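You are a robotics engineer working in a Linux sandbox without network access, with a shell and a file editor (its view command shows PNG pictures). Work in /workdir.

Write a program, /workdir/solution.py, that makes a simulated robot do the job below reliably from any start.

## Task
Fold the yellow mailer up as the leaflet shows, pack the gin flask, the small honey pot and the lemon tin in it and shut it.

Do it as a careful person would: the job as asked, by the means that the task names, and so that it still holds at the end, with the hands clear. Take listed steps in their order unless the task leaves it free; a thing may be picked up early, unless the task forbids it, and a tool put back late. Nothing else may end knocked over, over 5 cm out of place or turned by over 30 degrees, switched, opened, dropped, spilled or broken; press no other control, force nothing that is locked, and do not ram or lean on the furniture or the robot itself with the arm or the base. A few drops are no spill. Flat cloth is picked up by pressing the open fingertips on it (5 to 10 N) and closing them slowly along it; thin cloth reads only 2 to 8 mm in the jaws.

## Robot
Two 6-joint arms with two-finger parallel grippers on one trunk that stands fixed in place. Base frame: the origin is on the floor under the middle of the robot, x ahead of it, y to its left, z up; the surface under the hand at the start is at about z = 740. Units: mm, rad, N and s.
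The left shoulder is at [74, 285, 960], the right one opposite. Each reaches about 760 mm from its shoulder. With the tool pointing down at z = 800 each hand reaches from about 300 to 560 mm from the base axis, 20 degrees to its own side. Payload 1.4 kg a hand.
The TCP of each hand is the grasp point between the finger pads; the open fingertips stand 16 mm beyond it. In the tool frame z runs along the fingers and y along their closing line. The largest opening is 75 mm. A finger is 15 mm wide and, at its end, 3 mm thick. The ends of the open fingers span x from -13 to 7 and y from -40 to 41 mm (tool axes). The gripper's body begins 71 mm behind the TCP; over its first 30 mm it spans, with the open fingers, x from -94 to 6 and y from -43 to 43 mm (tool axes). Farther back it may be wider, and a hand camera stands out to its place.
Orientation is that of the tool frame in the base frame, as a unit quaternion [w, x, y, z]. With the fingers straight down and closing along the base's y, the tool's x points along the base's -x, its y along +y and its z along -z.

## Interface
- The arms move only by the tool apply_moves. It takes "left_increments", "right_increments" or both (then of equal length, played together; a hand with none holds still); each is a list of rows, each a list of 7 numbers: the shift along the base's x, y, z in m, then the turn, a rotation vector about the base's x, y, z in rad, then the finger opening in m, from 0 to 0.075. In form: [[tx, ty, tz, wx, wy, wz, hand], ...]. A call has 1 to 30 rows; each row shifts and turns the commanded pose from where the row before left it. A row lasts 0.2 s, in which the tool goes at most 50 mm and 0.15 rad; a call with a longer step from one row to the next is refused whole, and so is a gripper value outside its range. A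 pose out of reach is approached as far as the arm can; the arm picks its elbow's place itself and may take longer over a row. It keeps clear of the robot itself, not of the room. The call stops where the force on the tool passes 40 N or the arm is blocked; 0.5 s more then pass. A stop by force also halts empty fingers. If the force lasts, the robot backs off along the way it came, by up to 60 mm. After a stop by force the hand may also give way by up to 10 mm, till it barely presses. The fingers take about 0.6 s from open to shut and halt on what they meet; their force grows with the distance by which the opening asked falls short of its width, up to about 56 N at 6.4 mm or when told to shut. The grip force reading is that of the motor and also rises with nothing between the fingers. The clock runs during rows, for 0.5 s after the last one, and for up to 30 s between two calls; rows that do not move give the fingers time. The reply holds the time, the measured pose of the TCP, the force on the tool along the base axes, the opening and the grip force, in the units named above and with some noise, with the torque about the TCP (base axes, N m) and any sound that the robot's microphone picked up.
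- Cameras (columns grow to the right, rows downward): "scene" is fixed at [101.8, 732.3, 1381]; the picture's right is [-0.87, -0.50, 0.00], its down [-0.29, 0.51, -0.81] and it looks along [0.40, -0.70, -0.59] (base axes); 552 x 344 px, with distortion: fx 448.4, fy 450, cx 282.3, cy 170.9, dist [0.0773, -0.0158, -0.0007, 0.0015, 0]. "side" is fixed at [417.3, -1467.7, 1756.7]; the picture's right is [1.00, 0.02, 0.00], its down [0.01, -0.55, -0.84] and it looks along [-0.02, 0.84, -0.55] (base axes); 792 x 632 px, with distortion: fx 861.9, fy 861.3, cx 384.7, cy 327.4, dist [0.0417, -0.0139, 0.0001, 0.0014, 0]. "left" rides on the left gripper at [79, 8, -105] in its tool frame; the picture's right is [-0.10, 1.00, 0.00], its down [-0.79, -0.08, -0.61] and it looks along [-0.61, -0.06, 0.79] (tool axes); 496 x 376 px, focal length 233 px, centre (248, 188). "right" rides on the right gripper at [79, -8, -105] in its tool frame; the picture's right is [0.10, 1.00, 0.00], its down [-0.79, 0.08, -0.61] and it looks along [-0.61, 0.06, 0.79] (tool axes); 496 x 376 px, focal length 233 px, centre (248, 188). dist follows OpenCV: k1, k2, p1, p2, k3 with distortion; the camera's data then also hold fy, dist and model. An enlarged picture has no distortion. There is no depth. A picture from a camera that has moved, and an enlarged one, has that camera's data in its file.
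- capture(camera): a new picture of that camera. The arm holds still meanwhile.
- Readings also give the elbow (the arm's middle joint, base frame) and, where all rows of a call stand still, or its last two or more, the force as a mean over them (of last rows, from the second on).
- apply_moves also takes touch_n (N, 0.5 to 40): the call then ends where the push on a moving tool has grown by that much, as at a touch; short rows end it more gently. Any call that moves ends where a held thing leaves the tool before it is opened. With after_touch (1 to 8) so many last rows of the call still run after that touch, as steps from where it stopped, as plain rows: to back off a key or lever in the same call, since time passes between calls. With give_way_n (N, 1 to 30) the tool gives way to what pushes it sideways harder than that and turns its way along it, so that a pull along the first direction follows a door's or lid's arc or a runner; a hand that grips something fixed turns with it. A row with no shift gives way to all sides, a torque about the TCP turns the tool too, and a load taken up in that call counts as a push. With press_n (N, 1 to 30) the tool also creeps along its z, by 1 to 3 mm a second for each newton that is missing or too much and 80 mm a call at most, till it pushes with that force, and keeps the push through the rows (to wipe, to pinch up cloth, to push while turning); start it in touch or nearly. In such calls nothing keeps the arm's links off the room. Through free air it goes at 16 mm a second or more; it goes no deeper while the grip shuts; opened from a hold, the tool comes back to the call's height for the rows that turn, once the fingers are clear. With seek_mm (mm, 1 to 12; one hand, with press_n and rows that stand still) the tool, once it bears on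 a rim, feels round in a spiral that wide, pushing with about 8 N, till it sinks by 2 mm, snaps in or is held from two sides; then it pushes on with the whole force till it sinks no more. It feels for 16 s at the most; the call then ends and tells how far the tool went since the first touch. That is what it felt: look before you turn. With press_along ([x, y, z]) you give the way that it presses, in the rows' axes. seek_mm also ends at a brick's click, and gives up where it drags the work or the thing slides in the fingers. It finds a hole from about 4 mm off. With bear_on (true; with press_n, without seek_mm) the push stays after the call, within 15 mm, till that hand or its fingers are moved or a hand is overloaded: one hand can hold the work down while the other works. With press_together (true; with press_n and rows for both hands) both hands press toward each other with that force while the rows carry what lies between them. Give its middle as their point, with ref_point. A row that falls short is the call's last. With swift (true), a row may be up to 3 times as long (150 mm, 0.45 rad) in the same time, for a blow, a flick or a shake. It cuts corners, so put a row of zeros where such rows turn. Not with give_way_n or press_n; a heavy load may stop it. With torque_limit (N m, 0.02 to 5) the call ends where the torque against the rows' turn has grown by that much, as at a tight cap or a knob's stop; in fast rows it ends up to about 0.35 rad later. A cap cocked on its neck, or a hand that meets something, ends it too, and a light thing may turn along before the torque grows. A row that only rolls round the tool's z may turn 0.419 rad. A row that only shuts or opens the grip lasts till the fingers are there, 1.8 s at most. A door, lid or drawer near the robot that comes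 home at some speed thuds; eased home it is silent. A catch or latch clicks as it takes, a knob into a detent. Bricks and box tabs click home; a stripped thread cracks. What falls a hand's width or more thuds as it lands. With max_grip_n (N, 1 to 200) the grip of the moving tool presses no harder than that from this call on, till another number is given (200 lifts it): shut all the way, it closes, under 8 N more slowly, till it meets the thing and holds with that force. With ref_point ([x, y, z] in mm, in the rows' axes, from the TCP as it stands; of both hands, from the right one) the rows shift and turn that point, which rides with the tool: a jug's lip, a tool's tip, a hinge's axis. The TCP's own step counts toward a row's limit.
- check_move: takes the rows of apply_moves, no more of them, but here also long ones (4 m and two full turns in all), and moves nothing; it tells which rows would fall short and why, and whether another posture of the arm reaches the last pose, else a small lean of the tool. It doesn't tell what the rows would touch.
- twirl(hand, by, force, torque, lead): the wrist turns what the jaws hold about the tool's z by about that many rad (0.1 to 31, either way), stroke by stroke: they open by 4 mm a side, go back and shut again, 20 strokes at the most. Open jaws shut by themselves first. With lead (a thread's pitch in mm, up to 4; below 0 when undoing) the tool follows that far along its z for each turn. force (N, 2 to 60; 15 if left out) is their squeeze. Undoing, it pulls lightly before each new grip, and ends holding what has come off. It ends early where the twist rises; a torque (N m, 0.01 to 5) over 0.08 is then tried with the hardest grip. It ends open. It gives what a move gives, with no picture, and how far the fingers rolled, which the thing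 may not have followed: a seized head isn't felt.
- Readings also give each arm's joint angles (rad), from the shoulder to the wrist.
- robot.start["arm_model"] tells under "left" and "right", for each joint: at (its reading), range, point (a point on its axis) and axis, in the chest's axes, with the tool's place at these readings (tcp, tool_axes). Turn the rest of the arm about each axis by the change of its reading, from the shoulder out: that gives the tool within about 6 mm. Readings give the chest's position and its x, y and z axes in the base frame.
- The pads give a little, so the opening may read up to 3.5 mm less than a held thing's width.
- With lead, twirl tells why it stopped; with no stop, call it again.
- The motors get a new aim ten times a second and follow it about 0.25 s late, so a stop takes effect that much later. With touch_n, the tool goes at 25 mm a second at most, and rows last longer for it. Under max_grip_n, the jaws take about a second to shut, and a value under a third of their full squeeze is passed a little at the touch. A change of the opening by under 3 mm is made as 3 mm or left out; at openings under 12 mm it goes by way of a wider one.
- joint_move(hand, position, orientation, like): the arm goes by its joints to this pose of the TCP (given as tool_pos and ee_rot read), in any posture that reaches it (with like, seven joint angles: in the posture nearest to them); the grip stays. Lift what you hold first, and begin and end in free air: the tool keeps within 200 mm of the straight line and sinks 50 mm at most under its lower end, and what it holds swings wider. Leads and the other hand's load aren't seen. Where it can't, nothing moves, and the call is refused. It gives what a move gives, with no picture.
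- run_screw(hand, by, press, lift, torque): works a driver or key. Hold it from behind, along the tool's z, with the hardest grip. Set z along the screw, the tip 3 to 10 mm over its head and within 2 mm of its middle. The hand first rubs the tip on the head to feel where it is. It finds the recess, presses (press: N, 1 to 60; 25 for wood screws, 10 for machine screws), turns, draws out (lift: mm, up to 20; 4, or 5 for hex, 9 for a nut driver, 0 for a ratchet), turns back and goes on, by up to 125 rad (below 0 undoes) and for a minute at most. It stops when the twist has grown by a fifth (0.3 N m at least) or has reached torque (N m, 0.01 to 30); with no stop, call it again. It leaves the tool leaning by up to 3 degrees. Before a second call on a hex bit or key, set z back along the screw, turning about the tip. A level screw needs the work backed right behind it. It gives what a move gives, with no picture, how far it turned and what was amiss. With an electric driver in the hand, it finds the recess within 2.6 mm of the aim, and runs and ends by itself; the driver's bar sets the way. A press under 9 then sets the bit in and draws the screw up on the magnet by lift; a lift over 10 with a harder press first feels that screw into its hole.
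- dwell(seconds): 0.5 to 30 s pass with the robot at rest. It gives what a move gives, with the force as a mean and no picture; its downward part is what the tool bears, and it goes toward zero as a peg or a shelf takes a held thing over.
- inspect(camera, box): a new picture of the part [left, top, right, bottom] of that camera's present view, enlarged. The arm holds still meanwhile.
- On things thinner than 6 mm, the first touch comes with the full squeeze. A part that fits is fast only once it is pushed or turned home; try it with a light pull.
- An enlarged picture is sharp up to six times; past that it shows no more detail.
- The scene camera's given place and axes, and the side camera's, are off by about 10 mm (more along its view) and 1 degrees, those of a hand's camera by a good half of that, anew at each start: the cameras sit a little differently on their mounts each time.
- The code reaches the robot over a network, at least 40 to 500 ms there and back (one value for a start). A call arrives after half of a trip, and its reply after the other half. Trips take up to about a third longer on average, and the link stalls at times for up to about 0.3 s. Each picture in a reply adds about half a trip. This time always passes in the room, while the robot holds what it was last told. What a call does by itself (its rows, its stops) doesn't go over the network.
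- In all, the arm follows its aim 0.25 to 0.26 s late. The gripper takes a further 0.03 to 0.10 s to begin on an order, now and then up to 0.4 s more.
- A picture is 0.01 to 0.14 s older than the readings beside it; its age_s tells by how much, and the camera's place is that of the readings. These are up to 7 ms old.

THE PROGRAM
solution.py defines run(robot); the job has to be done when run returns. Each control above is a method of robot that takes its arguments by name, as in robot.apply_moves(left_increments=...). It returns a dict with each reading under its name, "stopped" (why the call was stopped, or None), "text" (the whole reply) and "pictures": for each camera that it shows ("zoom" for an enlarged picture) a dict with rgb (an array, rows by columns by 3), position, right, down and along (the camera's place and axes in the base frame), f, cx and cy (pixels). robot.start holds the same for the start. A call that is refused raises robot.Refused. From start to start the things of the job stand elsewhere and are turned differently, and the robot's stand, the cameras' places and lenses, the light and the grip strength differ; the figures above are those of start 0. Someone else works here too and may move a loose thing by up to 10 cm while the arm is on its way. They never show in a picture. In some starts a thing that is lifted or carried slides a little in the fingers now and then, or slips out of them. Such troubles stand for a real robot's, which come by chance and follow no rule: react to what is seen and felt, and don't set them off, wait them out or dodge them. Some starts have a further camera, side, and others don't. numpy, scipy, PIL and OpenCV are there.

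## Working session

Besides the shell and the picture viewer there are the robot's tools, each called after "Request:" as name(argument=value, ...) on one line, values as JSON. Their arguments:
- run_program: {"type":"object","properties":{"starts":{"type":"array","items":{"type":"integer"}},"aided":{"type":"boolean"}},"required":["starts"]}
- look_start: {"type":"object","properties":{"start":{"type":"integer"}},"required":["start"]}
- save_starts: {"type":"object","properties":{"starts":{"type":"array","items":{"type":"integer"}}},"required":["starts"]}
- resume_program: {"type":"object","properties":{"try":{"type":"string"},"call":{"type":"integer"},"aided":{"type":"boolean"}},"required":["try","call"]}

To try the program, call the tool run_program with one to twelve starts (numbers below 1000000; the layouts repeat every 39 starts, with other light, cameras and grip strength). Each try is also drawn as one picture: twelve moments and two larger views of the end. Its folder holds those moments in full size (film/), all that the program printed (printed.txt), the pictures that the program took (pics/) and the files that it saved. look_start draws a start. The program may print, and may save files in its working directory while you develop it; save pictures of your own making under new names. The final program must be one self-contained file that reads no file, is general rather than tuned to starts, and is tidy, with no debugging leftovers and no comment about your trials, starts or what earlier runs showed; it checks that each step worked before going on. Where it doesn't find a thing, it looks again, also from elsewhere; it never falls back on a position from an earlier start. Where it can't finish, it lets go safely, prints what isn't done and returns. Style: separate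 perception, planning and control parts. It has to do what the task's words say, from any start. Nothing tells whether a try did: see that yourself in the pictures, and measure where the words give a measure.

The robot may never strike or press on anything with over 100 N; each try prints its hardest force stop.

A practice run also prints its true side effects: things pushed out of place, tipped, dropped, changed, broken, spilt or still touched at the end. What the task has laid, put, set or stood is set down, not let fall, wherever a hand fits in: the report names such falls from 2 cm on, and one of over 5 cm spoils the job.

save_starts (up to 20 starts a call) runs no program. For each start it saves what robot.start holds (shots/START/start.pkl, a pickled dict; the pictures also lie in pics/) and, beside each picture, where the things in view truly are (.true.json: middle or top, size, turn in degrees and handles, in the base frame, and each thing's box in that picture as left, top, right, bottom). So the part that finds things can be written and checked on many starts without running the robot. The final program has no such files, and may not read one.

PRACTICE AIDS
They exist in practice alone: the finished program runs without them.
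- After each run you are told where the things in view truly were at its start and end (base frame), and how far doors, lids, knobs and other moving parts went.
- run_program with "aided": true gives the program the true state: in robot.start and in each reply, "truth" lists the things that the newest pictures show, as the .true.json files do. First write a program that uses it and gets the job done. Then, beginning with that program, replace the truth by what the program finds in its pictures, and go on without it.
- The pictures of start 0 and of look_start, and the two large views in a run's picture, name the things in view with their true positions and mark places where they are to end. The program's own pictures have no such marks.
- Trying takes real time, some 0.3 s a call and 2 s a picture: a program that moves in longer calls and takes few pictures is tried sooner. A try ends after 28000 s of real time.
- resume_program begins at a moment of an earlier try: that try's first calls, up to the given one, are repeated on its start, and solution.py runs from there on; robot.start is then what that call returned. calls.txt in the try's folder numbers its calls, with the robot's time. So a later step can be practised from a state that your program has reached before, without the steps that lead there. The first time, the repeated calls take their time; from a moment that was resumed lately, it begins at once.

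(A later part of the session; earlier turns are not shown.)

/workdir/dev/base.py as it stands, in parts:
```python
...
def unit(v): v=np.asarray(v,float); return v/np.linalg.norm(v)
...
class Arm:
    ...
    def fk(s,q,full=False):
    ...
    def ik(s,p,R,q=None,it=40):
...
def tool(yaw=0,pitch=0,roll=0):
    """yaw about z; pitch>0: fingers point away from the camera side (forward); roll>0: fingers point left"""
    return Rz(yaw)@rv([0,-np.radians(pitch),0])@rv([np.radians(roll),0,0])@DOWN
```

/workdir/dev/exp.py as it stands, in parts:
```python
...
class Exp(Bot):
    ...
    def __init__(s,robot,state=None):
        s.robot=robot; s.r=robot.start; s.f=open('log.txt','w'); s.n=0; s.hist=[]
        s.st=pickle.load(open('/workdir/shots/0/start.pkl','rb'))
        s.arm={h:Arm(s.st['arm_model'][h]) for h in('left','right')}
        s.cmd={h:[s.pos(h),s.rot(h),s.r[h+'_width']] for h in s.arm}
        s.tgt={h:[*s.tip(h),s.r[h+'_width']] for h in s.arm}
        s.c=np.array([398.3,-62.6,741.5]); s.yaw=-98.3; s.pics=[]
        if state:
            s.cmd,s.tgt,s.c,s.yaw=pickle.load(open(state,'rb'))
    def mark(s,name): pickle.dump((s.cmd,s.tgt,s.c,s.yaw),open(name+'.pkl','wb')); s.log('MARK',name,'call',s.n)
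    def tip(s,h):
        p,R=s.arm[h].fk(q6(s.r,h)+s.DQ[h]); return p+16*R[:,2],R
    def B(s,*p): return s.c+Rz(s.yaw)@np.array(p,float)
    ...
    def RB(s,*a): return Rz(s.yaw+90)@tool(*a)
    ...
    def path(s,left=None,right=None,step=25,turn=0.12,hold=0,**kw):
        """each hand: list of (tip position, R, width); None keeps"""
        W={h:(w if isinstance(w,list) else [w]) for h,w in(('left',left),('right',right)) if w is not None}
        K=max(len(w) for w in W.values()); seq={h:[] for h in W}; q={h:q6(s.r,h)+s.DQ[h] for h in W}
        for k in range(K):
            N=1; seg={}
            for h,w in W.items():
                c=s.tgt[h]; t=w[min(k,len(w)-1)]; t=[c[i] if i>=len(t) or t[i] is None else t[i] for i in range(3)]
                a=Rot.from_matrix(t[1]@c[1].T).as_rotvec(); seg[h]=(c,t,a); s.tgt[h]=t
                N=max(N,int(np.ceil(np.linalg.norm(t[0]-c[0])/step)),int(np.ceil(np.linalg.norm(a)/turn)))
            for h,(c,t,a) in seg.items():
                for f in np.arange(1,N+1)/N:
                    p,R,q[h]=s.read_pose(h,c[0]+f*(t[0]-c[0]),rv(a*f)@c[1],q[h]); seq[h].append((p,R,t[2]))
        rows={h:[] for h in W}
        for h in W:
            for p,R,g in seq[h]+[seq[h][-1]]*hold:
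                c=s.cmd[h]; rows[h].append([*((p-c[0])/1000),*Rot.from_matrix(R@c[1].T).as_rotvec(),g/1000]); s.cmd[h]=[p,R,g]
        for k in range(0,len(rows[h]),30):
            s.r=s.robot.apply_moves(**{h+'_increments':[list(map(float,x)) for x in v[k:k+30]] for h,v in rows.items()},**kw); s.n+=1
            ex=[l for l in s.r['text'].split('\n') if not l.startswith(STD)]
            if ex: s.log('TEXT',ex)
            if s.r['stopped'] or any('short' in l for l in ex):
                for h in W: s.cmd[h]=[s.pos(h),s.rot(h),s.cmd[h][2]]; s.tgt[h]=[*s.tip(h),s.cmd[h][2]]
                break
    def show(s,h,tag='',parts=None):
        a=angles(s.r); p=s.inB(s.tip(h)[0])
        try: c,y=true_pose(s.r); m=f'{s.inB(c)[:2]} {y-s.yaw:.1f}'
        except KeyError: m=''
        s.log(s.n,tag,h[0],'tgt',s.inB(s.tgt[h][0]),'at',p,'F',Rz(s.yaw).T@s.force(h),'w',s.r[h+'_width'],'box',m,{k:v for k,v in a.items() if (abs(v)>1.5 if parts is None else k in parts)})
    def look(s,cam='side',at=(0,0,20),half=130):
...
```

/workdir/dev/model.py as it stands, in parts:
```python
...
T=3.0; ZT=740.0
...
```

View /workdir/v/a.png

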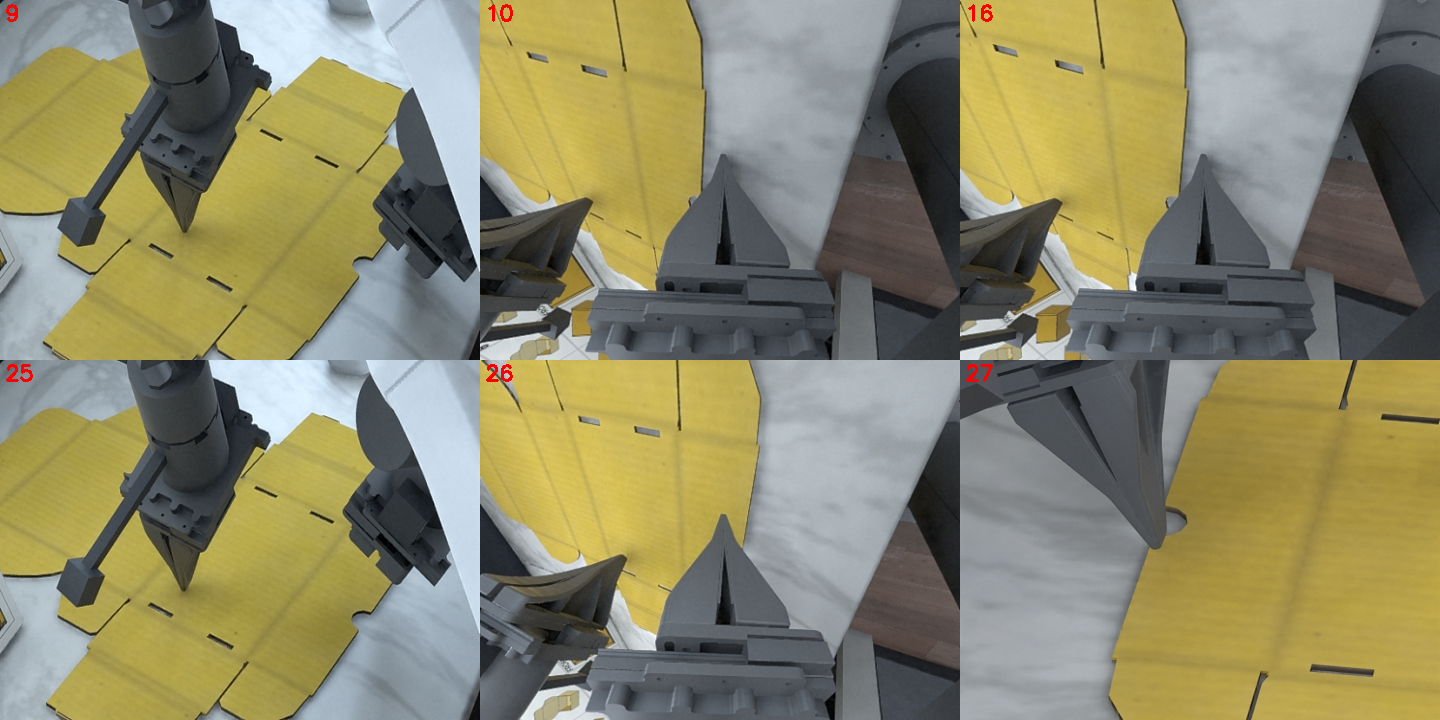

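```bash
cd /workdir; cat > solution.py <<'E'
import sys; sys.path.insert(0,'/workdir/dev')
from exp import *
def run(robot):
    e=Exp(robot); B=e.B
    RL=e.RB(-90,25,0); RR=e.RB(90,0,-12)
    e.path(left=(B(-35,5,60),RL,75),right=(B(35,-117,60),RR,0),hold=2); e.show('left'); e.show('right')
    for z in (10,0,-25):
        e.path(left=(B(-35,5,z),),right=(B(35,-117,max(z,-3)),),step=8); e.show('left'); e.show('right')
    e.look('right'); e.mark('held')
    for y in (-112,-107,-102):
        e.path(right=(B(35,y,-1),),step=4); e.show('right')
    e.look('right')
    for a in (4,8,12,16,20,30,40,50,60):
        r=57-9; e.path(right=(B(35,-54-r*np.cos(np.radians(a)),r*np.sin(np.radians(a))),),step=4); e.show('right',a)
        if a in(16,40): e.look('right')
    e.look('scene'); e.look('right')
    e.mark('end')
E
cat > last.sh <<'E'
#!/bin/bash
cat $(ls -d /workdir/runs/*|tail -1)/log.txt
E
chmod +x last.sh
```

```text
(no output)
```

Request:
run_program(starts=[0], aided=true)

```text
start 0: the program ran to its end; ended at 18 s after 22 calls; force stops 0; side effects: none; picture: runs/009_start0/film.png
truly, at the start (base frame, mm): yellow mailer middle [398.0, -63.0, 741.0], turned -98.0 degrees; gin flask middle [425.0, 259.0, 751.0], turned 180.0 degrees; yellow mailer inside top [402.0, -63.0, 743.0], turned -98.0 degrees; small honey pot middle [303.0, -439.0, 756.0], turned 156.0 degrees; lemon tin middle [421.0, -387.0, 749.0], turned 136.0 degrees; yellow mailer left front ear middle [334.0, 62.0, 741.0], turned to -0.0 degrees (shut 90.0, open 0.0); yellow mailer front wall middle [317.0, -50.0, 741.0], turned to 0.0 degrees (shut 90.0, open 0.0); yellow mailer left outer wall middle [416.0, 59.0, 741.0], turned to -0.0 degrees (shut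 90.0, open 0.0); yellow mailer left wall top middle [421.0, 91.0, 741.0], turned to 0.0 degrees (shut 90.0, open 0.0); yellow mailer right inner wall middle [371.0, -247.0, 741.0], turned to 0.0 degrees (shut 90.0, open 0.0); yellow mailer right wall top middle [376.0, -216.0, 741.0], turned to 0.0 degrees (shut 90.0, open 0.0); yellow mailer right front ear middle [301.0, -163.0, 741.0], turned to -0.0 degrees (shut 90.0, open 0.0); yellow mailer right outer wall middle [381.0, -184.0, 741.0], turned to -0.0 degrees (shut 90.0, open 0.0); yellow mailer left inner wall middle [426.0, 122.0, 741.0], turned to 0.0 degrees (shut 90.0, open 0.0); yellow mailer left back ear middle [496.0, 38.0, 741.0], turned to 0.0 degrees (shut 90.0, open 0.0); yellow mailer right back ear middle [463.0, -187.0, 741.0], turned to 0.0 degrees (shut 90.0, open 0.0)
truly, at the end (base frame, mm): yellow mailer middle [398.0, -63.0, 741.0], turned -98.0 degrees; gin flask middle [425.0, 259.0, 751.0], turned 180.0 degrees; yellow mailer inside top [402.0, -63.0, 743.0], turned -98.0 degrees; small honey pot middle [303.0, -439.0, 756.0], turned 156.0 degrees; lemon tin middle [421.0, -387.0, 749.0], turned 136.0 degrees; yellow mailer left front ear middle [334.0, 62.0, 741.0], turned to -0.0 degrees (shut 90.0, open 0.0); yellow mailer right front ear middle [301.0, -163.0, 741.0], turned to -0.0 degrees (shut 90.0, open 0.0); yellow mailer front wall middle [317.0, -50.0, 741.0], turned to 0.0 degrees (shut 90.0, open 0.0); yellow mailer left outer wall middle [416.0, 59.0, 741.0], turned to -0.0 degrees (shut 90.0, open 0.0); yellow mailer left wall top middle [421.0, 91.0, 741.0], turned to 0.0 degrees (shut 90.0, open 0.0); yellow mailer right outer wall middle [381.0, -184.0, 741.0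], turned to -0.0 degrees (shut 90.0, open 0.0); yellow mailer right wall top middle [376.0, -216.0, 741.0], turned to 0.0 degrees (shut 90.0, open 0.0); yellow mailer left inner wall middle [426.0, 122.0, 741.0], turned to 0.0 degrees (shut 90.0, open 0.0); yellow mailer left back ear middle [496.0, 38.0, 741.0], turned to 0.0 degrees (shut 90.0, open 0.0); yellow mailer right inner wall middle [371.0, -247.0, 741.0], turned to 0.0 degrees (shut 90.0, open 0.0); yellow mailer back wall middle [481.0, -75.0, 741.0], turned to -0.0 degrees (shut 90.0, open 0.0)
truly, parts that move: yellow mailer left front ear turns from 90 (shut) to 0 (open) degrees: -0 at the start, -0 to -0 on the way, -0 at the end; yellow mailer front wall turns from 90 (shut) to 0 (open) degrees: 0 at the start, 0 to 0 on the way, 0 at the end; yellow mailer left outer wall turns from 90 (shut) to 0 (open) degrees: -0 at the start, -0 to -0 on the way, -0 at the end; yellow mailer left wall top turns from 90 (shut) to 0 (open) degrees: 0 at the start, 0 to 0 on the way, 0 at the end; yellow mailer right inner wall turns from 90 (shut) to 0 (open) degrees: 0 at the start, 0 to 0 on the way, 0 at the end; yellow mailer right wall top turns from 90 (shut) to 0 (open) degrees: 0 at the start, 0 to 0 on the way, 0 at the end; yellow mailer right front ear turns from 90 (shut) to 0 (open) degrees: -0 at the start, -0 to -0 on the way, -0 at the end; yellow mailer right outer wall turns from 90 (shut) to 0 (open) degrees: -0 at the start, -0 to -0 on the way, -0 at the end
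```

```bash
/workdir/last.sh
```

```text
TEXT ['right hand out of reach, approached as far as the arm can: row 9 (row 9: the arm would meet the other arm; short by 6.0 mm and 0.035 rad)']
1  l tgt [-53.2 -52.1 119.8] at [-53.2 -52.1 119.8] F [-4.1 -4.9  0.2] w 75.0 box [ 0.4 -0.2] 0.2 {}
1  r tgt [109.7 -96.9 143. ] at [109.7 -96.9 143. ] F [1.5 0.3 1.4] w 0.0 box [ 0.4 -0.2] 0.2 {}
TEXT ['stops so far: 1', 'stopped in row 2 (left hand): the arm was blocked (hand on the other arm); the commanded pose is now the measured one']
2  l tgt [-54.5 -51.8 118.5] at [-54.5 -51.8 118.5] F [0.2 0.6 0.4] w 75.0 box [ 0.4 -0.2] 0.2 {}
2  r tgt [111.  -98.5 141.5] at [111.  -98.5 141.5] F [ 0.4  1.  -0.7] w 0.0 box [ 0.4 -0.2] 0.2 {}
TEXT ['stops so far: 2', 'stopped in row 3 (left hand): the arm was blocked (hand on the other arm); the commanded pose is now the measured one']
3  l tgt [-56.1 -51.1 116.1] at [-56.1 -51.1 116.1] F [ 0.4  0.5 -0.2] w 75.0 box [ 0.4 -0.2] 0.2 {}
3  r tgt [110.4 -98.6 139.4] at [110.4 -98.6 139.4] F [-0.8 -0.5  0. ] w 0.0 box [ 0.4 -0.2] 0.2 {}
TEXT ['stops so far: 3', 'stopped in row 2 (left hand): the arm was blocked (arm near the other arm); the commanded pose is now the measured one']
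4  l tgt [-55.8 -50.6 116.2] at [-55.8 -50.6 116.2] F [2.2 2.3 1. ] w 75.0 box [ 0.4 -0.2] 0.2 {}
4  r tgt [108.7 -97.8 139.2] at [108.7 -97.8 139.2] F [-0.3  0.5  0.3] w 0.0 box [ 0.4 -0.2] 0.2 {}
MARK held call 5
TEXT ['right hand out of reach, approached as far as the arm can: row 6 (row 6: the arm would meet the other arm; short by 3.0 mm and 0.0 rad)', 'stops so far: 3']
6  r tgt [100.3 -96.8 130.7] at [100.3 -96.8 130.7] F [ 2.7 -0.5  5.4] w 0.0 box [ 0.4 -0.2] 0.2 {}
TEXT ['right hand out of reach, approached as far as the arm can: row 1 (row 1: the arm would meet the other arm; short by 4.0 mm and 0.0 rad)', 'stops so far: 3']
7  r tgt [100.3 -96.8 130.7] at [100.3 -96.8 130.7] F [3.  0.7 4.9] w 0.0 box [ 0.4 -0.2] 0.2 {}
TEXT ['right hand out of reach, approached as far as the arm can: row 1 (row 1: the arm would meet the other arm; short by 4.0 mm and 0.0 rad)', 'stops so far: 3']
8  r tgt [100.1 -96.6 130.7] at [100.1 -96.6 130.7] F [2.7 0.4 5.5] w 0.0 box [ 0.4 -0.2] 0.2 {}
TEXT ['right hand out of reach, approached as far as the arm can: row 1 (row 1: the arm would meet the other arm; short by 5.0 mm and 0.0 rad)', 'stops so far: 3']
10 4 r tgt [100.2 -96.7 130.1] at [100.2 -96.7 130.1] F [2.9 0.6 4.9] w 0.0 box [ 0.4 -0.2] 0.2 {}
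TEXT ['right hand out of reach, approached as far as the arm can: row 1 (row 1: the arm would meet the other arm; short by 4.0 mm and 0.0 rad)', 'stops so far: 3']
11 8 r tgt [100.2 -96.7 130.1] at [100.2 -96.7 130.1] F [ 2.9 -0.2  5.5] w 0.0 box [ 0.4 -0.2] 0.2 {}
TEXT ['right hand out of reach, approached as far as the arm can: row 1 (row 1: the arm would meet the other arm; short by 5.0 mm and 0.0 rad)', 'stops so far: 3']
12 12 r tgt [100.  -96.9 130.1] at [100.  -96.9 130.1] F [1.9 0.5 4.1] w 0.0 box [ 0.4 -0.2] 0.2 {}
TEXT ['right hand out of reach, approached as far as the arm can: row 1 (row 1: the arm would meet the other arm; short by 4.0 mm and 0.0 rad)', 'stops so far: 3']
13 16 r tgt [100.  -96.9 130.1] at [100.  -96.9 130.1] F [2.9 0.3 4.2] w 0.0 box [ 0.4 -0.2] 0.2 {}
TEXT ['right hand out of reach, approached as far as the arm can: row 1 (row 1: the arm would meet the other arm; short by 4.0 mm and 0.0 rad)', 'stops so far: 3']
15 20 r tgt [ 99.6 -96.6 130.1] at [ 99.6 -96.6 130.1] F [ 1.8 -0.   4.7] w 0.0 box [ 0.4 -0.2] 0.2 {}
TEXT ['right hand out of reach, approached as far as the arm can: row 1 (row 1: the arm would meet the other arm; short by 4.0 mm and 0.0 rad)', 'stops so far: 3']
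16 30 r tgt [ 99.6 -96.6 130.1] at [ 99.6 -96.6 130.1] F [3.  1.4 3.9] w 0.0 box [ 0.4 -0.2] 0.2 {}
TEXT ['right hand out of reach, approached as far as the arm can: row 1 (row 1: the arm would meet the other arm; short by 5.0 mm and 0.0 rad)', 'stops so far: 3']
17 40 r tgt [ 99.6 -96.6 130.1] at [ 99.6 -96.6 130.1] F [ 1.9 -0.1  4. ] w 0.0 box [ 0.4 -0.2] 0.2 {}
TEXT ['right hand out of reach, approached as far as the arm can: row 1 (row 1: the arm would meet the other arm; short by 4.0 mm and 0.0 rad)', 'stops so far: 3']
19 50 r tgt [100.1 -97.  129.7] at [100.1 -97.  129.7] F [ 1.3 -0.1  3.9] w 0.0 box [ 0.4 -0.2] 0.2 {}
TEXT ['right hand out of reach, approached as far as the arm can: row 1 (row 1: the arm would meet the other arm; short by 4.0 mm and 0.0 rad)', 'stops so far: 3']
20 60 r tgt [100.1 -97.  129.7] at [100.1 -97.  129.7] F [ 3.  -0.2  4. ] w 0.0 box [ 0.4 -0.2] 0.2 {}
MARK end call 22
```

View /workdir/v/a.png

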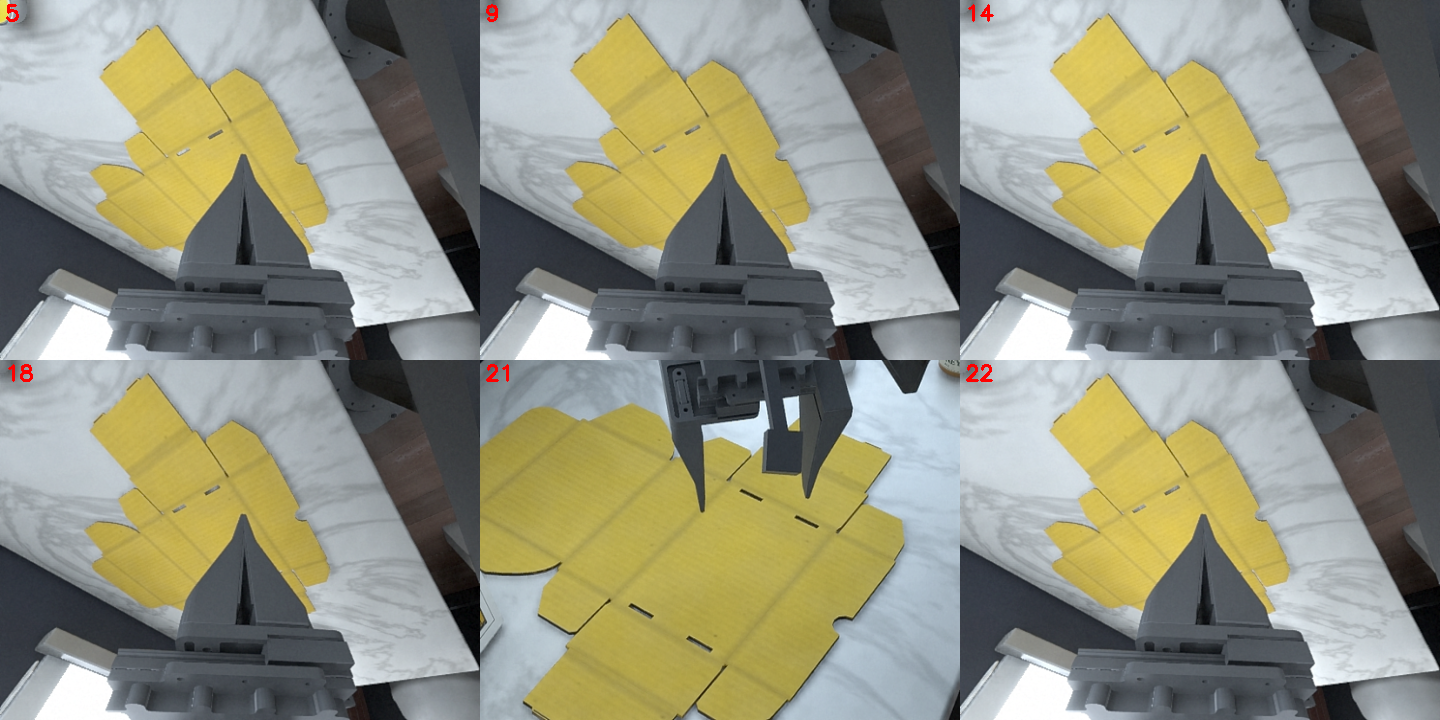

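```bash
cd /workdir; cat > solution.py <<'E'
import sys; sys.path.insert(0,'/workdir/dev')
from exp import *
import re
def run(robot):
    e=Exp(robot)
    e.path(left=(np.array([330,330,900.]),DOWN,0),right=(np.array([330,-380,900.]),DOWN,0),hold=2)
    rng=np.random.default_rng(1); data=[]; t0=time.time()
    def pose(h,sg,y):
        while True:
            P=np.array([rng.uniform(230,500),y,rng.uniform(770,860)])
            R=tool(-sg*rng.uniform(-70,150),rng.uniform(-40,40),rng.uniform(-45,45))
            q,er=e.arm[h].ik(P,R,q6(e.r,h))
            if er<1e-3 and (np.minimum(q-e.arm[h].lim[:,0],e.arm[h].lim[:,1]-q)>0.1).all(): return P,R,q
    while len(data)<700 and time.time()-t0<400:
        PL,RL,qL=pose('left',1,rng.uniform(-60,120)); PR,RR,qR=pose('right',-1,PL[1]-rng.uniform(-30,60))
        gl,gr=rng.choice([0,0,75.],2)
        S=PR+[0,-280,0]; q,er=e.arm['right'].ik(S,RR,qR)
        if er>1e-3: continue
        row=lambda h,P,R,g:[*map(float,(P-e.cmd[h][0])/1000),*map(float,Rot.from_matrix(R@e.cmd[h][1].T).as_rotvec()),g/1000]
        L=[[0]*6+[gl/1000],row('left',PL,RL,gl)]+[[0]*6+[gl/1000]]*28
        Rr=[row('right',S,RR,gr),[0]*6+[gr/1000]]+[[0,0.01,0,0,0,0,gr/1000]]*28
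        r=robot.check_move(left_increments=L,right_increments=Rr)
        data.append((PL,RL,qL,gl,PR,RR,qR,gr,r['text']))
    pickle.dump(data,open('data.pkl','wb'))
    for d in data[:8]: e.log(d[-1][:300])
    e.log(len(data),time.time()-t0)
E
```

```text
(no output)
```

Request:
run_program(starts=[0], aided=true)

```text
start 0: the program ran to its end; ended at 95 s after 701 calls; force stops 0; side effects: none; picture: runs/010_start0/film.png
truly, at the start (base frame, mm): yellow mailer middle [398.0, -63.0, 741.0], turned -98.0 degrees; gin flask middle [425.0, 259.0, 751.0], turned 180.0 degrees; yellow mailer inside top [402.0, -63.0, 743.0], turned -98.0 degrees; small honey pot middle [303.0, -439.0, 756.0], turned 156.0 degrees; lemon tin middle [421.0, -387.0, 749.0], turned 136.0 degrees; yellow mailer left front ear middle [334.0, 62.0, 741.0], turned to -0.0 degrees (shut 90.0, open 0.0); yellow mailer front wall middle [317.0, -50.0, 741.0], turned to 0.0 degrees (shut 90.0, open 0.0); yellow mailer left outer wall middle [416.0, 59.0, 741.0], turned to -0.0 degrees (shut 90.0, open 0.0); yellow mailer left wall top middle [421.0, 91.0, 741.0], turned to 0.0 degrees (shut 90.0, open 0.0); yellow mailer right inner wall middle [371.0, -247.0, 741.0], turned to 0.0 degrees (shut 90.0, open 0.0); yellow mailer right wall top middle [376.0, -216.0, 741.0], turned to 0.0 degrees (shut 90.0, open 0.0); yellow mailer right front ear middle [301.0, -163.0, 741.0], turned to -0.0 degrees (shut 90.0, open 0.0); yellow mailer right outer wall middle [381.0, -184.0, 741.0], turned to -0.0 degrees (shut 90.0, open 0.0); yellow mailer left inner wall middle [426.0, 122.0, 741.0], turned to 0.0 degrees (shut 90.0, open 0.0); yellow mailer left back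 ear middle [496.0, 38.0, 741.0], turned to 0.0 degrees (shut 90.0, open 0.0); yellow mailer right back ear middle [463.0, -187.0, 741.0], turned to 0.0 degrees (shut 90.0, open 0.0)
truly, at the end (base frame, mm): yellow mailer middle [398.0, -63.0, 741.0], turned -98.0 degrees; gin flask middle [425.0, 259.0, 751.0], turned 180.0 degrees; yellow mailer inside top [402.0, -63.0, 743.0], turned -98.0 degrees; small honey pot middle [303.0, -439.0, 756.0], turned 156.0 degrees; lemon tin middle [421.0, -387.0, 749.0], turned 136.0 degrees; yellow mailer right inner wall middle [371.0, -247.0, 741.0], turned to 0.0 degrees (shut 90.0, open 0.0); yellow mailer right wall top middle [376.0, -216.0, 741.0], turned to 0.0 degrees (shut 90.0, open 0.0); yellow mailer right outer wall middle [381.0, -184.0, 741.0], turned to -0.0 degrees (shut 90.0, open 0.0); yellow mailer right front ear middle [301.0, -163.0, 741.0], turned to -0.0 degrees (shut 90.0, open 0.0); yellow mailer right back ear middle [463.0, -187.0, 741.0], turned to 0.0 degrees (shut 90.0, open 0.0); yellow mailer left inner wall middle [426.0, 122.0, 741.0], turned to 0.0 degrees (shut 90.0, open 0.0); box leaflet middle [621.0, 297.0, 873.0], turned -89.0 degrees; yellow mailer left wall top middle [421.0, 91.0, 741.0], turned to 0.0 degrees (shut 90.0, open 0.0); yellow mailer left front ear middle [334.0, 62.0, 741.0], turned to -0.0 degrees (shut 90.0, open 0.0); yellow mailer right lid wing middle [547.0, -189.0, 741.0], turned to 0.0 degrees (shut 90.0, open 0.0); yellow mailer left outer wall middle [416.0, 59.0, 741.0], turned to -0.0 degrees (shut 90.0, open 0.0)
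truly, parts that move: yellow mailer left front ear turns from 90 (shut) to 0 (open) degrees: -0 at the start, -0 to -0 on the way, -0 at the end; yellow mailer front wall turns from 90 (shut) to 0 (open) degrees: 0 at the start, 0 to 0 on the way, 0 at the end; yellow mailer left outer wall turns from 90 (shut) to 0 (open) degrees: -0 at the start, -0 to -0 on the way, -0 at the end; yellow mailer left wall top turns from 90 (shut) to 0 (open) degrees: 0 at the start, 0 to 0 on the way, 0 at the end; yellow mailer right inner wall turns from 90 (shut) to 0 (open) degrees: 0 at the start, 0 to 0 on the way, 0 at the end; yellow mailer right wall top turns from 90 (shut) to 0 (open) degrees: 0 at the start, 0 to 0 on the way, 0 at the end; yellow mailer right front ear turns from 90 (shut) to 0 (open) degrees: -0 at the start, -0 to -0 on the way, -0 at the end; yellow mailer right outer wall turns from 90 (shut) to 0 (open) degrees: -0 at the start, -0 to -0 on the way, -0 at the end
```

```bash
/workdir/last.sh
```

```text
right hand would fall short: row 12, 13, 14, 15, 16, 17, 18, 19, 20, 21, 22, 23, 24, 25, 26, 27, 28, 29, 30 (row 12: the arm would meet the other arm; short by 8.0 mm and 0.0 rad; another posture of the arm reaches the last pose)
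every row is in reach
right hand would fall short: row 22, 23, 24, 25, 26, 27, 28, 29, 30 (row 22: the arm would meet the other arm; short by 13.0 mm and 0.0 rad; another posture of the arm reaches the last pose)
right hand would fall short: row 12, 13, 14, 15, 16, 17, 18, 19, 20, 21, 22, 23, 24, 25, 26, 27, 28, 29, 30 (row 12: the arm would meet the other arm; short by 13.0 mm and 0.0 rad; another posture of the arm reaches the last pose)
every row is in reach
right hand would fall short: row 18, 19, 20, 21, 22, 23, 24, 25, 26, 27, 28, 29, 30 (row 18: the arm would meet the other arm; short by 6.0 mm and 0.0 rad; another posture of the arm reaches the last pose)
right hand would fall short: row 23, 24, 25, 26, 27, 28, 29, 30 (row 23: the arm would meet the other arm; short by 11.0 mm and 0.0 rad; another posture of the arm reaches the last pose)
right hand would fall short: row 29, 30 (row 29: the arm would meet the other arm; short by 10.0 mm and 0.0 rad; another posture of the arm reaches the last pose)
700 143.96764993667603
```

```bash
cd /workdir; cat > /tmp/a.py <<'E'
import sys; sys.path.insert(0,'dev')
from model import *
import re,collections
from scipy.optimize import least_squares
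st=pickle.load(open('shots/0/start.pkl','rb')); A={h:Arm(st['arm_model'][h]) for h in('left','right')}
data=pickle.load(open('runs/010_start0/data.pkl','rb'))
print(collections.Counter(tuple(re.findall(r'(left|right) hand would fall short: [^(]*\(row \d+: ([^;]*);',d[-1])) for d in data).most_common(12))
def frames(h,q):
    p,R,P,Ax=A[h].fk(q,True); sg=1 if h=='left' else -1
    head=sg*Ax[4]; pitch=Ax[3]; up=np.cross(head,pitch)
    W=np.column_stack([head,pitch,up]); f=unit(P[3]-P[2]); F=np.column_stack([f,pitch,np.cross(f,pitch)])
    return (p,R),(P[3],W),(P[3],F)
fr=frames('right',A['right'].at); print(fr[1][1],fr[2][1],fr[1][1].T@(fr[0][0]-fr[1][0]))
S=[];Fr=[]
for PL,RL,qL,gl,PR,RR,qR,gr,t in data:
    if 'left hand' in t: continue
    m=re.search(r'\(row (\d+): ([^;]*); short by ([\d.]+) mm',t)
    if m and 'other arm' in m[2] and int(m[1])>3:
        y=-280+10*(int(m[1])-2)-float(m[3]); q,e=A['right'].ik(PR+[0,y,0],RR,qR)
        if e<1e-3: S.append((frames('left',qL),gl,frames('right',q),gr))
    elif not m: Fr.append((frames('left',qL),gl,frames('right',qR),gr))
print(len(S),len(Fr))
# frame, y-follow, x,y,z,r
sp=[(0,1,0,0,10,6),(0,1,-8,3,-10,12),(0,1,-12,6,-35,18),(0,1,-45,8,-45,16),(0,1,-80,8,-55,14),(0,1,-5,8,-55,14),
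    (0,2,-10,25,-72,18),(0,2,-78,25,-72,18),(0,2,-44,25,-72,18),
    (0,0,-44,0,-100,32),(0,0,-44,0,-135,32),(0,0,-44,0,-170,32),(0,0,85,0,-114,16),(0,0,45,0,-114,8),(0,0,10,0,-114,8),(0,0,-82,0,-90,14),
    (1,0,65,0,-74,34),(1,0,45,0,-74,30),(1,0,45,0,-30,30),(1,0,0,0,0,40),(1,2,0,15,0,30),
    (2,0,-50,0,10,35),(2,0,-100,0,20,35),(2,0,-150,0,20,35)]
sp=np.array(sp,float)
def pack(D): return [(np.array([[f[0] for f in d[i]] for d in D]),np.array([[f[1] for f in d[i]] for d in D]),np.array([d[i+1] for d in D])) for i in(0,2)]
def clear(x,K):
    s=sp.copy(); s[:,2:]=x.reshape(-1,4); m=s[s[:,1]>0].copy(); m[:,3]*=-1; sg=np.r_[s[:,1]==1,-1.*(m[:,1]==1)]; s=np.vstack([s,m]); fi=s[:,0].astype(int); C=[]
    for p,R,g in K:
        loc=np.repeat(s[None,:,2:5],len(g),0); loc[:,:,1]+=sg[None]*g[:,None]/2
        C.append(p[:,fi]+np.einsum('nsij,nsj->nsi',R[:,fi],loc))
    d=np.linalg.norm(C[0][:,:,None]-C[1][:,None],axis=3)-s[:,5][:,None]-s[:,5]
    return d.reshape(len(d),-1)
KS,KF=pack(S),pack(Fr); x0=sp[:,2:].ravel().copy()
d=clear(x0,KS).min(1); print(np.percentile(d,[1,5,25,50,75,95,99]))
x1=x0.copy(); x1[3::4]+=np.median(d)/2
s=least_squares(lambda x:np.r_[clear(x,KS).min(1),np.minimum(clear(x,KF).min(1),0),(x-x1)*0.3],x1,loss='soft_l1',f_scale=3,max_nfev=25)
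print(np.percentile(clear(s.x,KS).min(1),[1,5,25,50,75,95,99]),np.percentile(clear(s.x,KF).min(1),[0,1,5]))
print(np.c_[sp[:,:2],s.x.reshape(-1,4)].round().astype(int).tolist())
E
time python3 /tmp/a.py
```

```text
[((('right', 'the arm would meet the other arm'),), 379), ((), 249), ((('right', "the arm would meet the robot's body"),), 33), ((('left', "the arm would meet the robot's body"),), 26), ((('left', "the arm would meet the robot's body"), ('right', 'the arm would meet the other arm')), 10), ((('left', 'the arm would meet the other arm'), ('right', 'the arm would meet the other arm')), 2), ((('left', 'the arm would meet the other arm'),), 1)]
[[ 1.  -0.2 -0. ]
 [ 0.2  1.  -0. ]
 [ 0.   0.   1. ]] [[ 1.  -0.2 -0.1]
 [ 0.2  1.  -0. ]
 [ 0.1  0.   1. ]] [ -43.4    8.3 -240.3]
378 249
[-33.1 -23.3  -6.8   2.7   8.3  15.6  29. ]
[-7.2 -5.2 -1.7  0.1  2.2  6.6  9.6] [-7.8 -5.2 -1.5]
[[0, 1, 4, 3, 8, 3], [0, 1, -27, 21, 12, 5], [0, 1, -3, 3, -36, -5], [0, 1, -48, 10, -47, 1], [0, 1, -95, 2, -56, 4], [0, 1, -11, 15, -63, 4], [0, 2, 1, 29, -73, 7], [0, 2, -91, 40, -74, 5], [0, 2, -43, 35, -70, 6], [0, 0, -41, 5, -105, 7], [0, 0, -45, -4, -154, 29], [0, 0, -48, 2, -184, 29], [0, 0, 92, -3, -119, 10], [0, 0, 44, -1, -124, 4], [0, 0, 10, 3, -130, 8], [0, 0, -93, 3, -104, 6], [1, 0, 72, 0, -78, 32], [1, 0, 30, 1, -72, 27], [1, 0, 69, -1, -45, 30], [1, 0, -8, 0, -6, 45], [1, 2, 9, 8, -1, 41], [2, 0, -42, 10, 21, 43], [2, 0, -101, -5, 37, 40], [2, 0, -244, 3, 16, 71]]
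real	1m14.932s
user	1m4.953s
sys	0m11.585s
```

```bash
cd /workdir; cat >> dev/base.py <<'E'
SPH=np.array([(0,1,0,0,10,6),(0,1,-8,3,-10,11),(0,1,-12,5,-35,15),(0,1,-45,8,-45,13),(0,1,-85,6,-55,12),(0,1,-5,10,-58,12),
    (0,2,-5,28,-72,15),(0,2,-84,30,-72,15),(0,2,-44,28,-72,15),
    (0,0,-44,0,-100,30),(0,0,-44,0,-135,31),(0,0,-44,0,-170,32),(0,0,87,0,-116,18),(0,0,45,0,-116,8),(0,0,10,0,-116,8),(0,0,-85,0,-95,14),
    (1,0,70,0,-76,34),(1,0,35,0,-72,30),(1,0,65,0,-45,32),(1,0,-4,0,-3,47),(1,2,9,8,0,42),
    (2,0,-45,0,20,45),(2,0,-100,0,35,42),(2,0,-160,0,40,42)],float)
_m=SPH[SPH[:,1]>0].copy(); _m[:,3]*=-1; SPG=np.r_[SPH[:,1]==1,-1.*(_m[:,1]==1)]; SPH=np.vstack([SPH,_m])
def spheres(arm,h,q,g):
    p,R,P,Ax=arm.fk(q,True); head=(1 if h=='left' else -1)*Ax[4]; pitch=Ax[3]; f=unit(P[3]-P[2])
    O=np.array([p,P[3],P[3]]); M=np.array([R,np.column_stack([head,pitch,np.cross(head,pitch)]),np.column_stack([f,pitch,np.cross(f,pitch)])])
    loc=SPH[:,2:5].copy(); loc[:,1]+=SPG*g/2; i=SPH[:,0].astype(int)
    return O[i]+np.einsum('sij,sj->si',M[i],loc)
def gap(a,b): return (np.linalg.norm(a[:,None]-b[None],axis=2)-SPH[:,5][:,None]-SPH[:,5]).min()
E
cat > /tmp/a.py <<'E'
import sys; sys.path.insert(0,'dev')
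from model import *
import re
st=pickle.load(open('shots/0/start.pkl','rb')); A={h:Arm(st['arm_model'][h]) for h in('left','right')}
data=pickle.load(open('runs/010_start0/data.pkl','rb'))
G=[];Bd=[];OK=[]
for PL,RL,qL,gl,PR,RR,qR,gr,t in data:
    if 'left hand' in t: continue
    m=re.search(r'\(row (\d+): ([^;]*); short by ([\d.]+) mm',t)
    if m and int(m[1])>3:
        y=-280+10*(int(m[1])-2)-float(m[3]); q,e=A['right'].ik(PR+[0,y,0],RR,qR); S=spheres(A['right'],'right',q,gr)
        if 'other arm' in m[2]: G.append(gap(spheres(A['left'],'left',qL,gl),S))
        else: Bd.append(S)
    elif m and 'body' in m[2]: Bd.append(spheres(A['right'],'right',A['right'].ik(PR+[0,-280,0],RR,qR)[0],gr))
    OK.append(spheres(A['left'],'left',qL,gl))
print(np.percentile(G,[1,5,25,50,75,95,99]))
def box(S,x,lo,hi):
    d=np.stack([np.maximum(S[...,0]-x,0),np.maximum(np.maximum(lo-S[...,2],S[...,2]-hi),0)],-1); return (np.linalg.norm(d,axis=-1)-SPH[:,5]).min(-1)
Bd=np.array(Bd);OK=np.array(OK)
for x in(100,120,140):
  for lo,hi in((840,919),(860,919),(880,919)): print(x,lo,hi,np.percentile(box(Bd,x,lo,hi),[10,50,75,90,100]),np.percentile(box(OK,x,lo,hi),[0,0.5,1,3]))
E
python3 /tmp/a.py
```

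```text
[-31.2 -19.9  -9.   -3.5   0.7   5.6  26. ]
100 840 919 [ 0.5 25.8 40.1 42.8 63.1] [-14.4  10.2  17.8  36.2]
100 860 919 [ 1.7 29.8 40.8 45.4 63.4] [-14.4  10.2  17.8  36.2]
100 880 919 [ 7.8 34.2 42.4 53.4 63.4] [-14.4  10.2  17.8  36.2]
120 840 919 [-17.8   5.8  21.   23.4  43.1] [-18.   -8.9  -2.2  16.2]
120 860 919 [-16.7  12.7  21.   27.9  44.3] [-18.   -8.9  -2.2  16.2]
120 880 919 [-4.9 18.6 25.4 38.5 44.3] [-18.   -8.8  -2.2  16.2]
140 840 919 [-18.  -10.    1.3   5.   23.1] [-18.  -18.  -18.   -3.7]
140 860 919 [-18.   -3.3   3.3  12.3  25.8] [-18.  -18.  -18.   -3.7]
140 880 919 [-15.6   3.6  15.2  25.4  28.2] [-18.  -18.  -17.5  -3.7]
```

```bash
cd /workdir; python3 - <<'E'
s=open('dev/exp.py').read()
s=s.replace("""        rows={h:[] for h in W}
""","""        rows={h:[] for h in W}; mg=1e9
        for k in range(len(qs[h])):
            S=[spheres(s.arm[a],a,*(qs[a][k] if a in W else (q6(s.r,a)+s.DQ[a],s.tgt[a][2]))) for a in('left','right')]; mg=min(mg,gap(*S))
        if mg<8: s.log('GAP',round(mg))
        if mg<-3: raise RuntimeError('arms too close')
""")
s=s.replace("seq={h:[] for h in W};","seq={h:[] for h in W}; qs={h:[] for h in W};").replace("seq[h].append((p,R,t[2]))","seq[h].append((p,R,t[2])); qs[h].append((q[h],t[2]))")
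s=s.replace("""                for h in W: s.cmd[h]=[s.pos(h),s.rot(h),s.cmd[h][2]]; s.tgt[h]=[*s.tip(h),s.cmd[h][2]]
                break""","""                s.look('scene'); raise RuntimeError('stopped')""")
s=s.replace("any('short' in l for l in ex)","any('short by' in l for l in ex)")
open('dev/exp.py','w').write(s)
E
cat > solution.py <<'E'
import sys; sys.path.insert(0,'/workdir/dev')
from exp import *
def run(robot):
    e=Exp(robot); B=e.B
    RL=e.RB(-90,30,0); RR=e.RB(90,0,-12)
    e.path(left=(B(-150,5,160),RL,75),right=(B(150,-117,160),RR,0))
    e.path(left=(B(-45,5,40),RL,75),right=(B(40,-117,40),RR,0),hold=2); e.show('left'); e.show('right')
    for z in (10,0,-25):
        e.path(left=(B(-45,5,z),),right=(B(40,-117,max(z,-3)),),step=8); e.show('left'); e.show('right')
    e.look('right'); e.mark('held')
    for y in (-112,-107,-102):
        e.path(right=(B(40,y,-1),),step=4); e.show('right')
    e.look('right')
    for a in (4,8,12,16,20,30,40,50,60):
        r=57-9; e.path(right=(B(40,-54-r*np.cos(np.radians(a)),r*np.sin(np.radians(a))),),step=4); e.show('right',a)
        if a in(16,40): e.look('right')
    e.look('scene'); e.look('right')
    e.mark('end')
E
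```

```text
(no output)
```

Request:
run_program(starts=[0], aided=true)

```text
start 0: the program ran to its end; ended at 23 s after 23 calls; force stops 0; side effects: kit box is still touched; picture: runs/011_start0/film.png
truly, at the start (base frame, mm): yellow mailer middle [398.0, -63.0, 741.0], turned -98.0 degrees; gin flask middle [425.0, 259.0, 751.0], turned 180.0 degrees; yellow mailer inside top [402.0, -63.0, 743.0], turned -98.0 degrees; small honey pot middle [303.0, -439.0, 756.0], turned 156.0 degrees; lemon tin middle [421.0, -387.0, 749.0], turned 136.0 degrees; yellow mailer left front ear middle [334.0, 62.0, 741.0], turned to -0.0 degrees (shut 90.0, open 0.0); yellow mailer front wall middle [317.0, -50.0, 741.0], turned to 0.0 degrees (shut 90.0, open 0.0); yellow mailer left outer wall middle [416.0, 59.0, 741.0], turned to -0.0 degrees (shut 90.0, open 0.0); yellow mailer left wall top middle [421.0, 91.0, 741.0], turned to 0.0 degrees (shut 90.0, open 0.0); yellow mailer right inner wall middle [371.0, -247.0, 741.0], turned to 0.0 degrees (shut 90.0, open 0.0); yellow mailer right wall top middle [376.0, -216.0, 741.0], turned to 0.0 degrees (shut 90.0, open 0.0); yellow mailer right front ear middle [301.0, -163.0, 741.0], turned to -0.0 degrees (shut 90.0, open 0.0); yellow mailer right outer wall middle [381.0, -184.0, 741.0], turned to -0.0 degrees (shut 90.0, open 0.0); yellow mailer left inner wall middle [426.0, 122.0, 741.0], turned to 0.0 degrees (shut 90.0, open 0.0); yellow mailer left back ear middle [496.0, 38.0, 741.0], turned to 0.0 degrees (shut 90.0, open 0.0); yellow mailer right back ear middle [463.0, -187.0, 741.0], turned to 0.0 degrees (shut 90.0, open 0.0)
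truly, at the end (base frame, mm): yellow mailer middle [399.0, -63.0, 741.0], turned -98.0 degrees; gin flask middle [425.0, 259.0, 751.0], turned 180.0 degrees; yellow mailer inside top [403.0, -64.0, 743.0], turned -98.0 degrees; small honey pot middle [303.0, -439.0, 756.0], turned 156.0 degrees; lemon tin middle [421.0, -387.0, 749.0], turned 136.0 degrees; yellow mailer front wall middle [317.0, -51.0, 742.0], turned to 0.0 degrees (shut 90.0, open 0.0); yellow mailer left outer wall middle [416.0, 58.0, 742.0], turned to 0.0 degrees (shut 90.0, open 0.0); yellow mailer right front ear middle [302.0, -164.0, 742.0], turned to 0.0 degrees (shut 90.0, open 0.0); yellow mailer back wall middle [481.0, -75.0, 742.0], turned to -0.0 degrees (shut 90.0, open 0.0); yellow mailer left back ear middle [496.0, 38.0, 742.0], turned to 0.0 degrees (shut 90.0, open 0.0); yellow mailer left wall top middle [421.0, 90.0, 742.0], turned to -0.0 degrees (shut 90.0, open 0.0); yellow mailer left front ear middle [334.0, 61.0, 742.0], turned to 0.0 degrees (shut 90.0, open 0.0); yellow mailer right outer wall middle [382.0, -184.0, 742.0], turned to 0.0 degrees (shut 90.0, open 0.0); yellow mailer left inner wall middle [425.0, 122.0, 742.0], turned to -0.0 degrees (shut 90.0, open 0.0); yellow mailer right wall top middle [377.0, -216.0, 742.0], turned to -0.0 degrees (shut 90.0, open 0.0); yellow mailer lid middle [562.0, -86.0, 742.0], turned to -0.0 degrees (shut 90.0, open 0.0)
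truly, parts that move: yellow mailer left front ear turns from 90 (shut) to 0 (open) degrees: -0 at the start, -0 to -0 on the way, 0 at the end; yellow mailer front wall turns from 90 (shut) to 0 (open) degrees: 0 at the start, 0 to 0 on the way, 0 at the end; yellow mailer left outer wall turns from 90 (shut) to 0 (open) degrees: -0 at the start, -0 to -0 on the way, 0 at the end; yellow mailer left wall top turns from 90 (shut) to 0 (open) degrees: 0 at the start, 0 to 0 on the way, -0 at the end; yellow mailer right inner wall turns from 90 (shut) to 0 (open) degrees: 0 at the start, 0 to 0 on the way, 0 at the end; yellow mailer right wall top turns from 90 (shut) to 0 (open) degrees: 0 at the start, 0 to 0 on the way, -0 at the end; yellow mailer right front ear turns from 90 (shut) to 0 (open) degrees: -0 at the start, -0 to -0 on the way, 0 at the end; yellow mailer right outer wall turns from 90 (shut) to 0 (open) degrees: -0 at the start, -0 to -0 on the way, 0 at the end
```

```bash
/workdir/last.sh
```

```text
2  l tgt [-45.   5.  40.] at [-47.5   1.7  42.4] F [-3.  -5.1  1.3] w 75.0 box [ 0.4 -0.2] 0.2 {}
2  r tgt [  40. -117.   40.] at [  42.8 -117.8   40.1] F [ 4.4 -1.3  1.6] w 0.0 box [ 0.4 -0.2] 0.2 {}
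3  l tgt [-45.   5.  10.] at [-42.8   8.4  18.1] F [-0.7  0.9  2.2] w 75.0 box [ 0.4 -0.2] 0.2 {}
3  r tgt [  40. -117.   10.] at [  37.1 -115.6   12.8] F [-0.9  0.5  2.9] w 0.0 box [ 0.4 -0.2] 0.2 {}
4  l tgt [-45.   5.   0.] at [-42.4   9.2   8.5] F [-0.   0.2  2.1] w 75.0 box [ 0.4 -0.2] 0.2 {}
4  r tgt [  40. -117.    0.] at [  36.  -115.4    3. ] F [0.7 0.  2.3] w 0.0 box [ 0.4 -0.2] 0.2 {}
5  l tgt [-45.   5. -25.] at [-42.6   8.3   1.6] F [-3.4 -2.  11.2] w 75.0 box [ 0.4 -0.2] 0.2 {}
5  r tgt [  40. -117.   -3.] at [  37.  -116.     0.4] F [0.1 0.3 3.5] w 0.0 box [ 0.4 -0.2] 0.2 {}
MARK held call 6
7  r tgt [  40. -112.   -1.] at [  38.3 -114.1    0.4] F [ 1.7 -1.7  0.5] w 0.0 box [ 0.4 -0.2] 0.2 {}
8  r tgt [  40. -107.   -1.] at [  38.4 -111.3   -0.1] F [ 2.7 -3.4  1.4] w 0.0 box [ 0.4 -0.2] 0.2 {}
9  r tgt [  40. -102.   -1.] at [  38.6 -110.8    0.2] F [ 2.6 -5.8  3.7] w 0.0 box [0.3 0.8] 0.2 {}
11 4 r tgt [  40.  -101.9    3.3] at [  40.  -110.6    0.4] F [ 1.6 -3.5  0.5] w 0.0 box [0.3 0.8] 0.2 {}
12 8 r tgt [  40.  -101.5    6.7] at [  42.2 -110.3    0.9] F [ 0.  -2.1 -1.1] w 0.0 box [0.3 0.8] 0.3 {}
13 12 r tgt [  40. -101.   10.] at [  44.5 -108.8    3.2] F [ 0.1 -1.5 -2.4] w 0.0 box [0.3 0.8] 0.3 {}
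14 16 r tgt [  40.  -100.1   13.2] at [  41.6 -104.7    7.7] F [ 0.9 -1.5 -3.7] w 0.0 box [0.3 0.8] 0.3 {}
16 20 r tgt [ 40.  -99.1  16.4] at [  42.2 -104.2   10.5] F [-1.1 -0.4 -2. ] w 0.0 box [0.3 0.8] 0.3 {}
17 30 r tgt [ 40.  -95.6  24. ] at [  42.  -101.7   16.8] F [ 0.2 -0.9 -2.4] w 0.0 box [0.3 0.8] 0.3 {}
18 40 r tgt [ 40.  -90.8  30.9] at [ 42.  -96.6  24. ] F [ 0.7 -0.4 -1.8] w 0.0 box [0.3 0.8] 0.2 {}
20 50 r tgt [ 40.  -84.9  36.8] at [ 41.4 -89.1  30.5] F [ 1.  -1.5 -1.6] w 0.0 box [0.3 0.8] 0.2 {}
GAP 3
21 60 r tgt [ 40.  -78.   41.6] at [ 42.9 -85.1  32.7] F [-0.8 -1.2 -2.4] w 0.0 box [0.3 0.8] 0.2 {}
MARK end call 23
```

```bash
cd /workdir; python3 -c "
import cv2,numpy as np,glob
fs=sorted(glob.glob('runs/011_start0/pics/0*_right.png'))[1:4];print(fs)
ims=[cv2.resize(cv2.imread(f)[120:220,200:300],None,fx=5,fy=5,interpolation=cv2.INTER_CUBIC) for f in fs]
cv2.imwrite('v/b.png',np.hstack(ims))"
```

```text
['runs/011_start0/pics/007_right.png', 'runs/011_start0/pics/012_right.png', 'runs/011_start0/pics/018_right.png']
```

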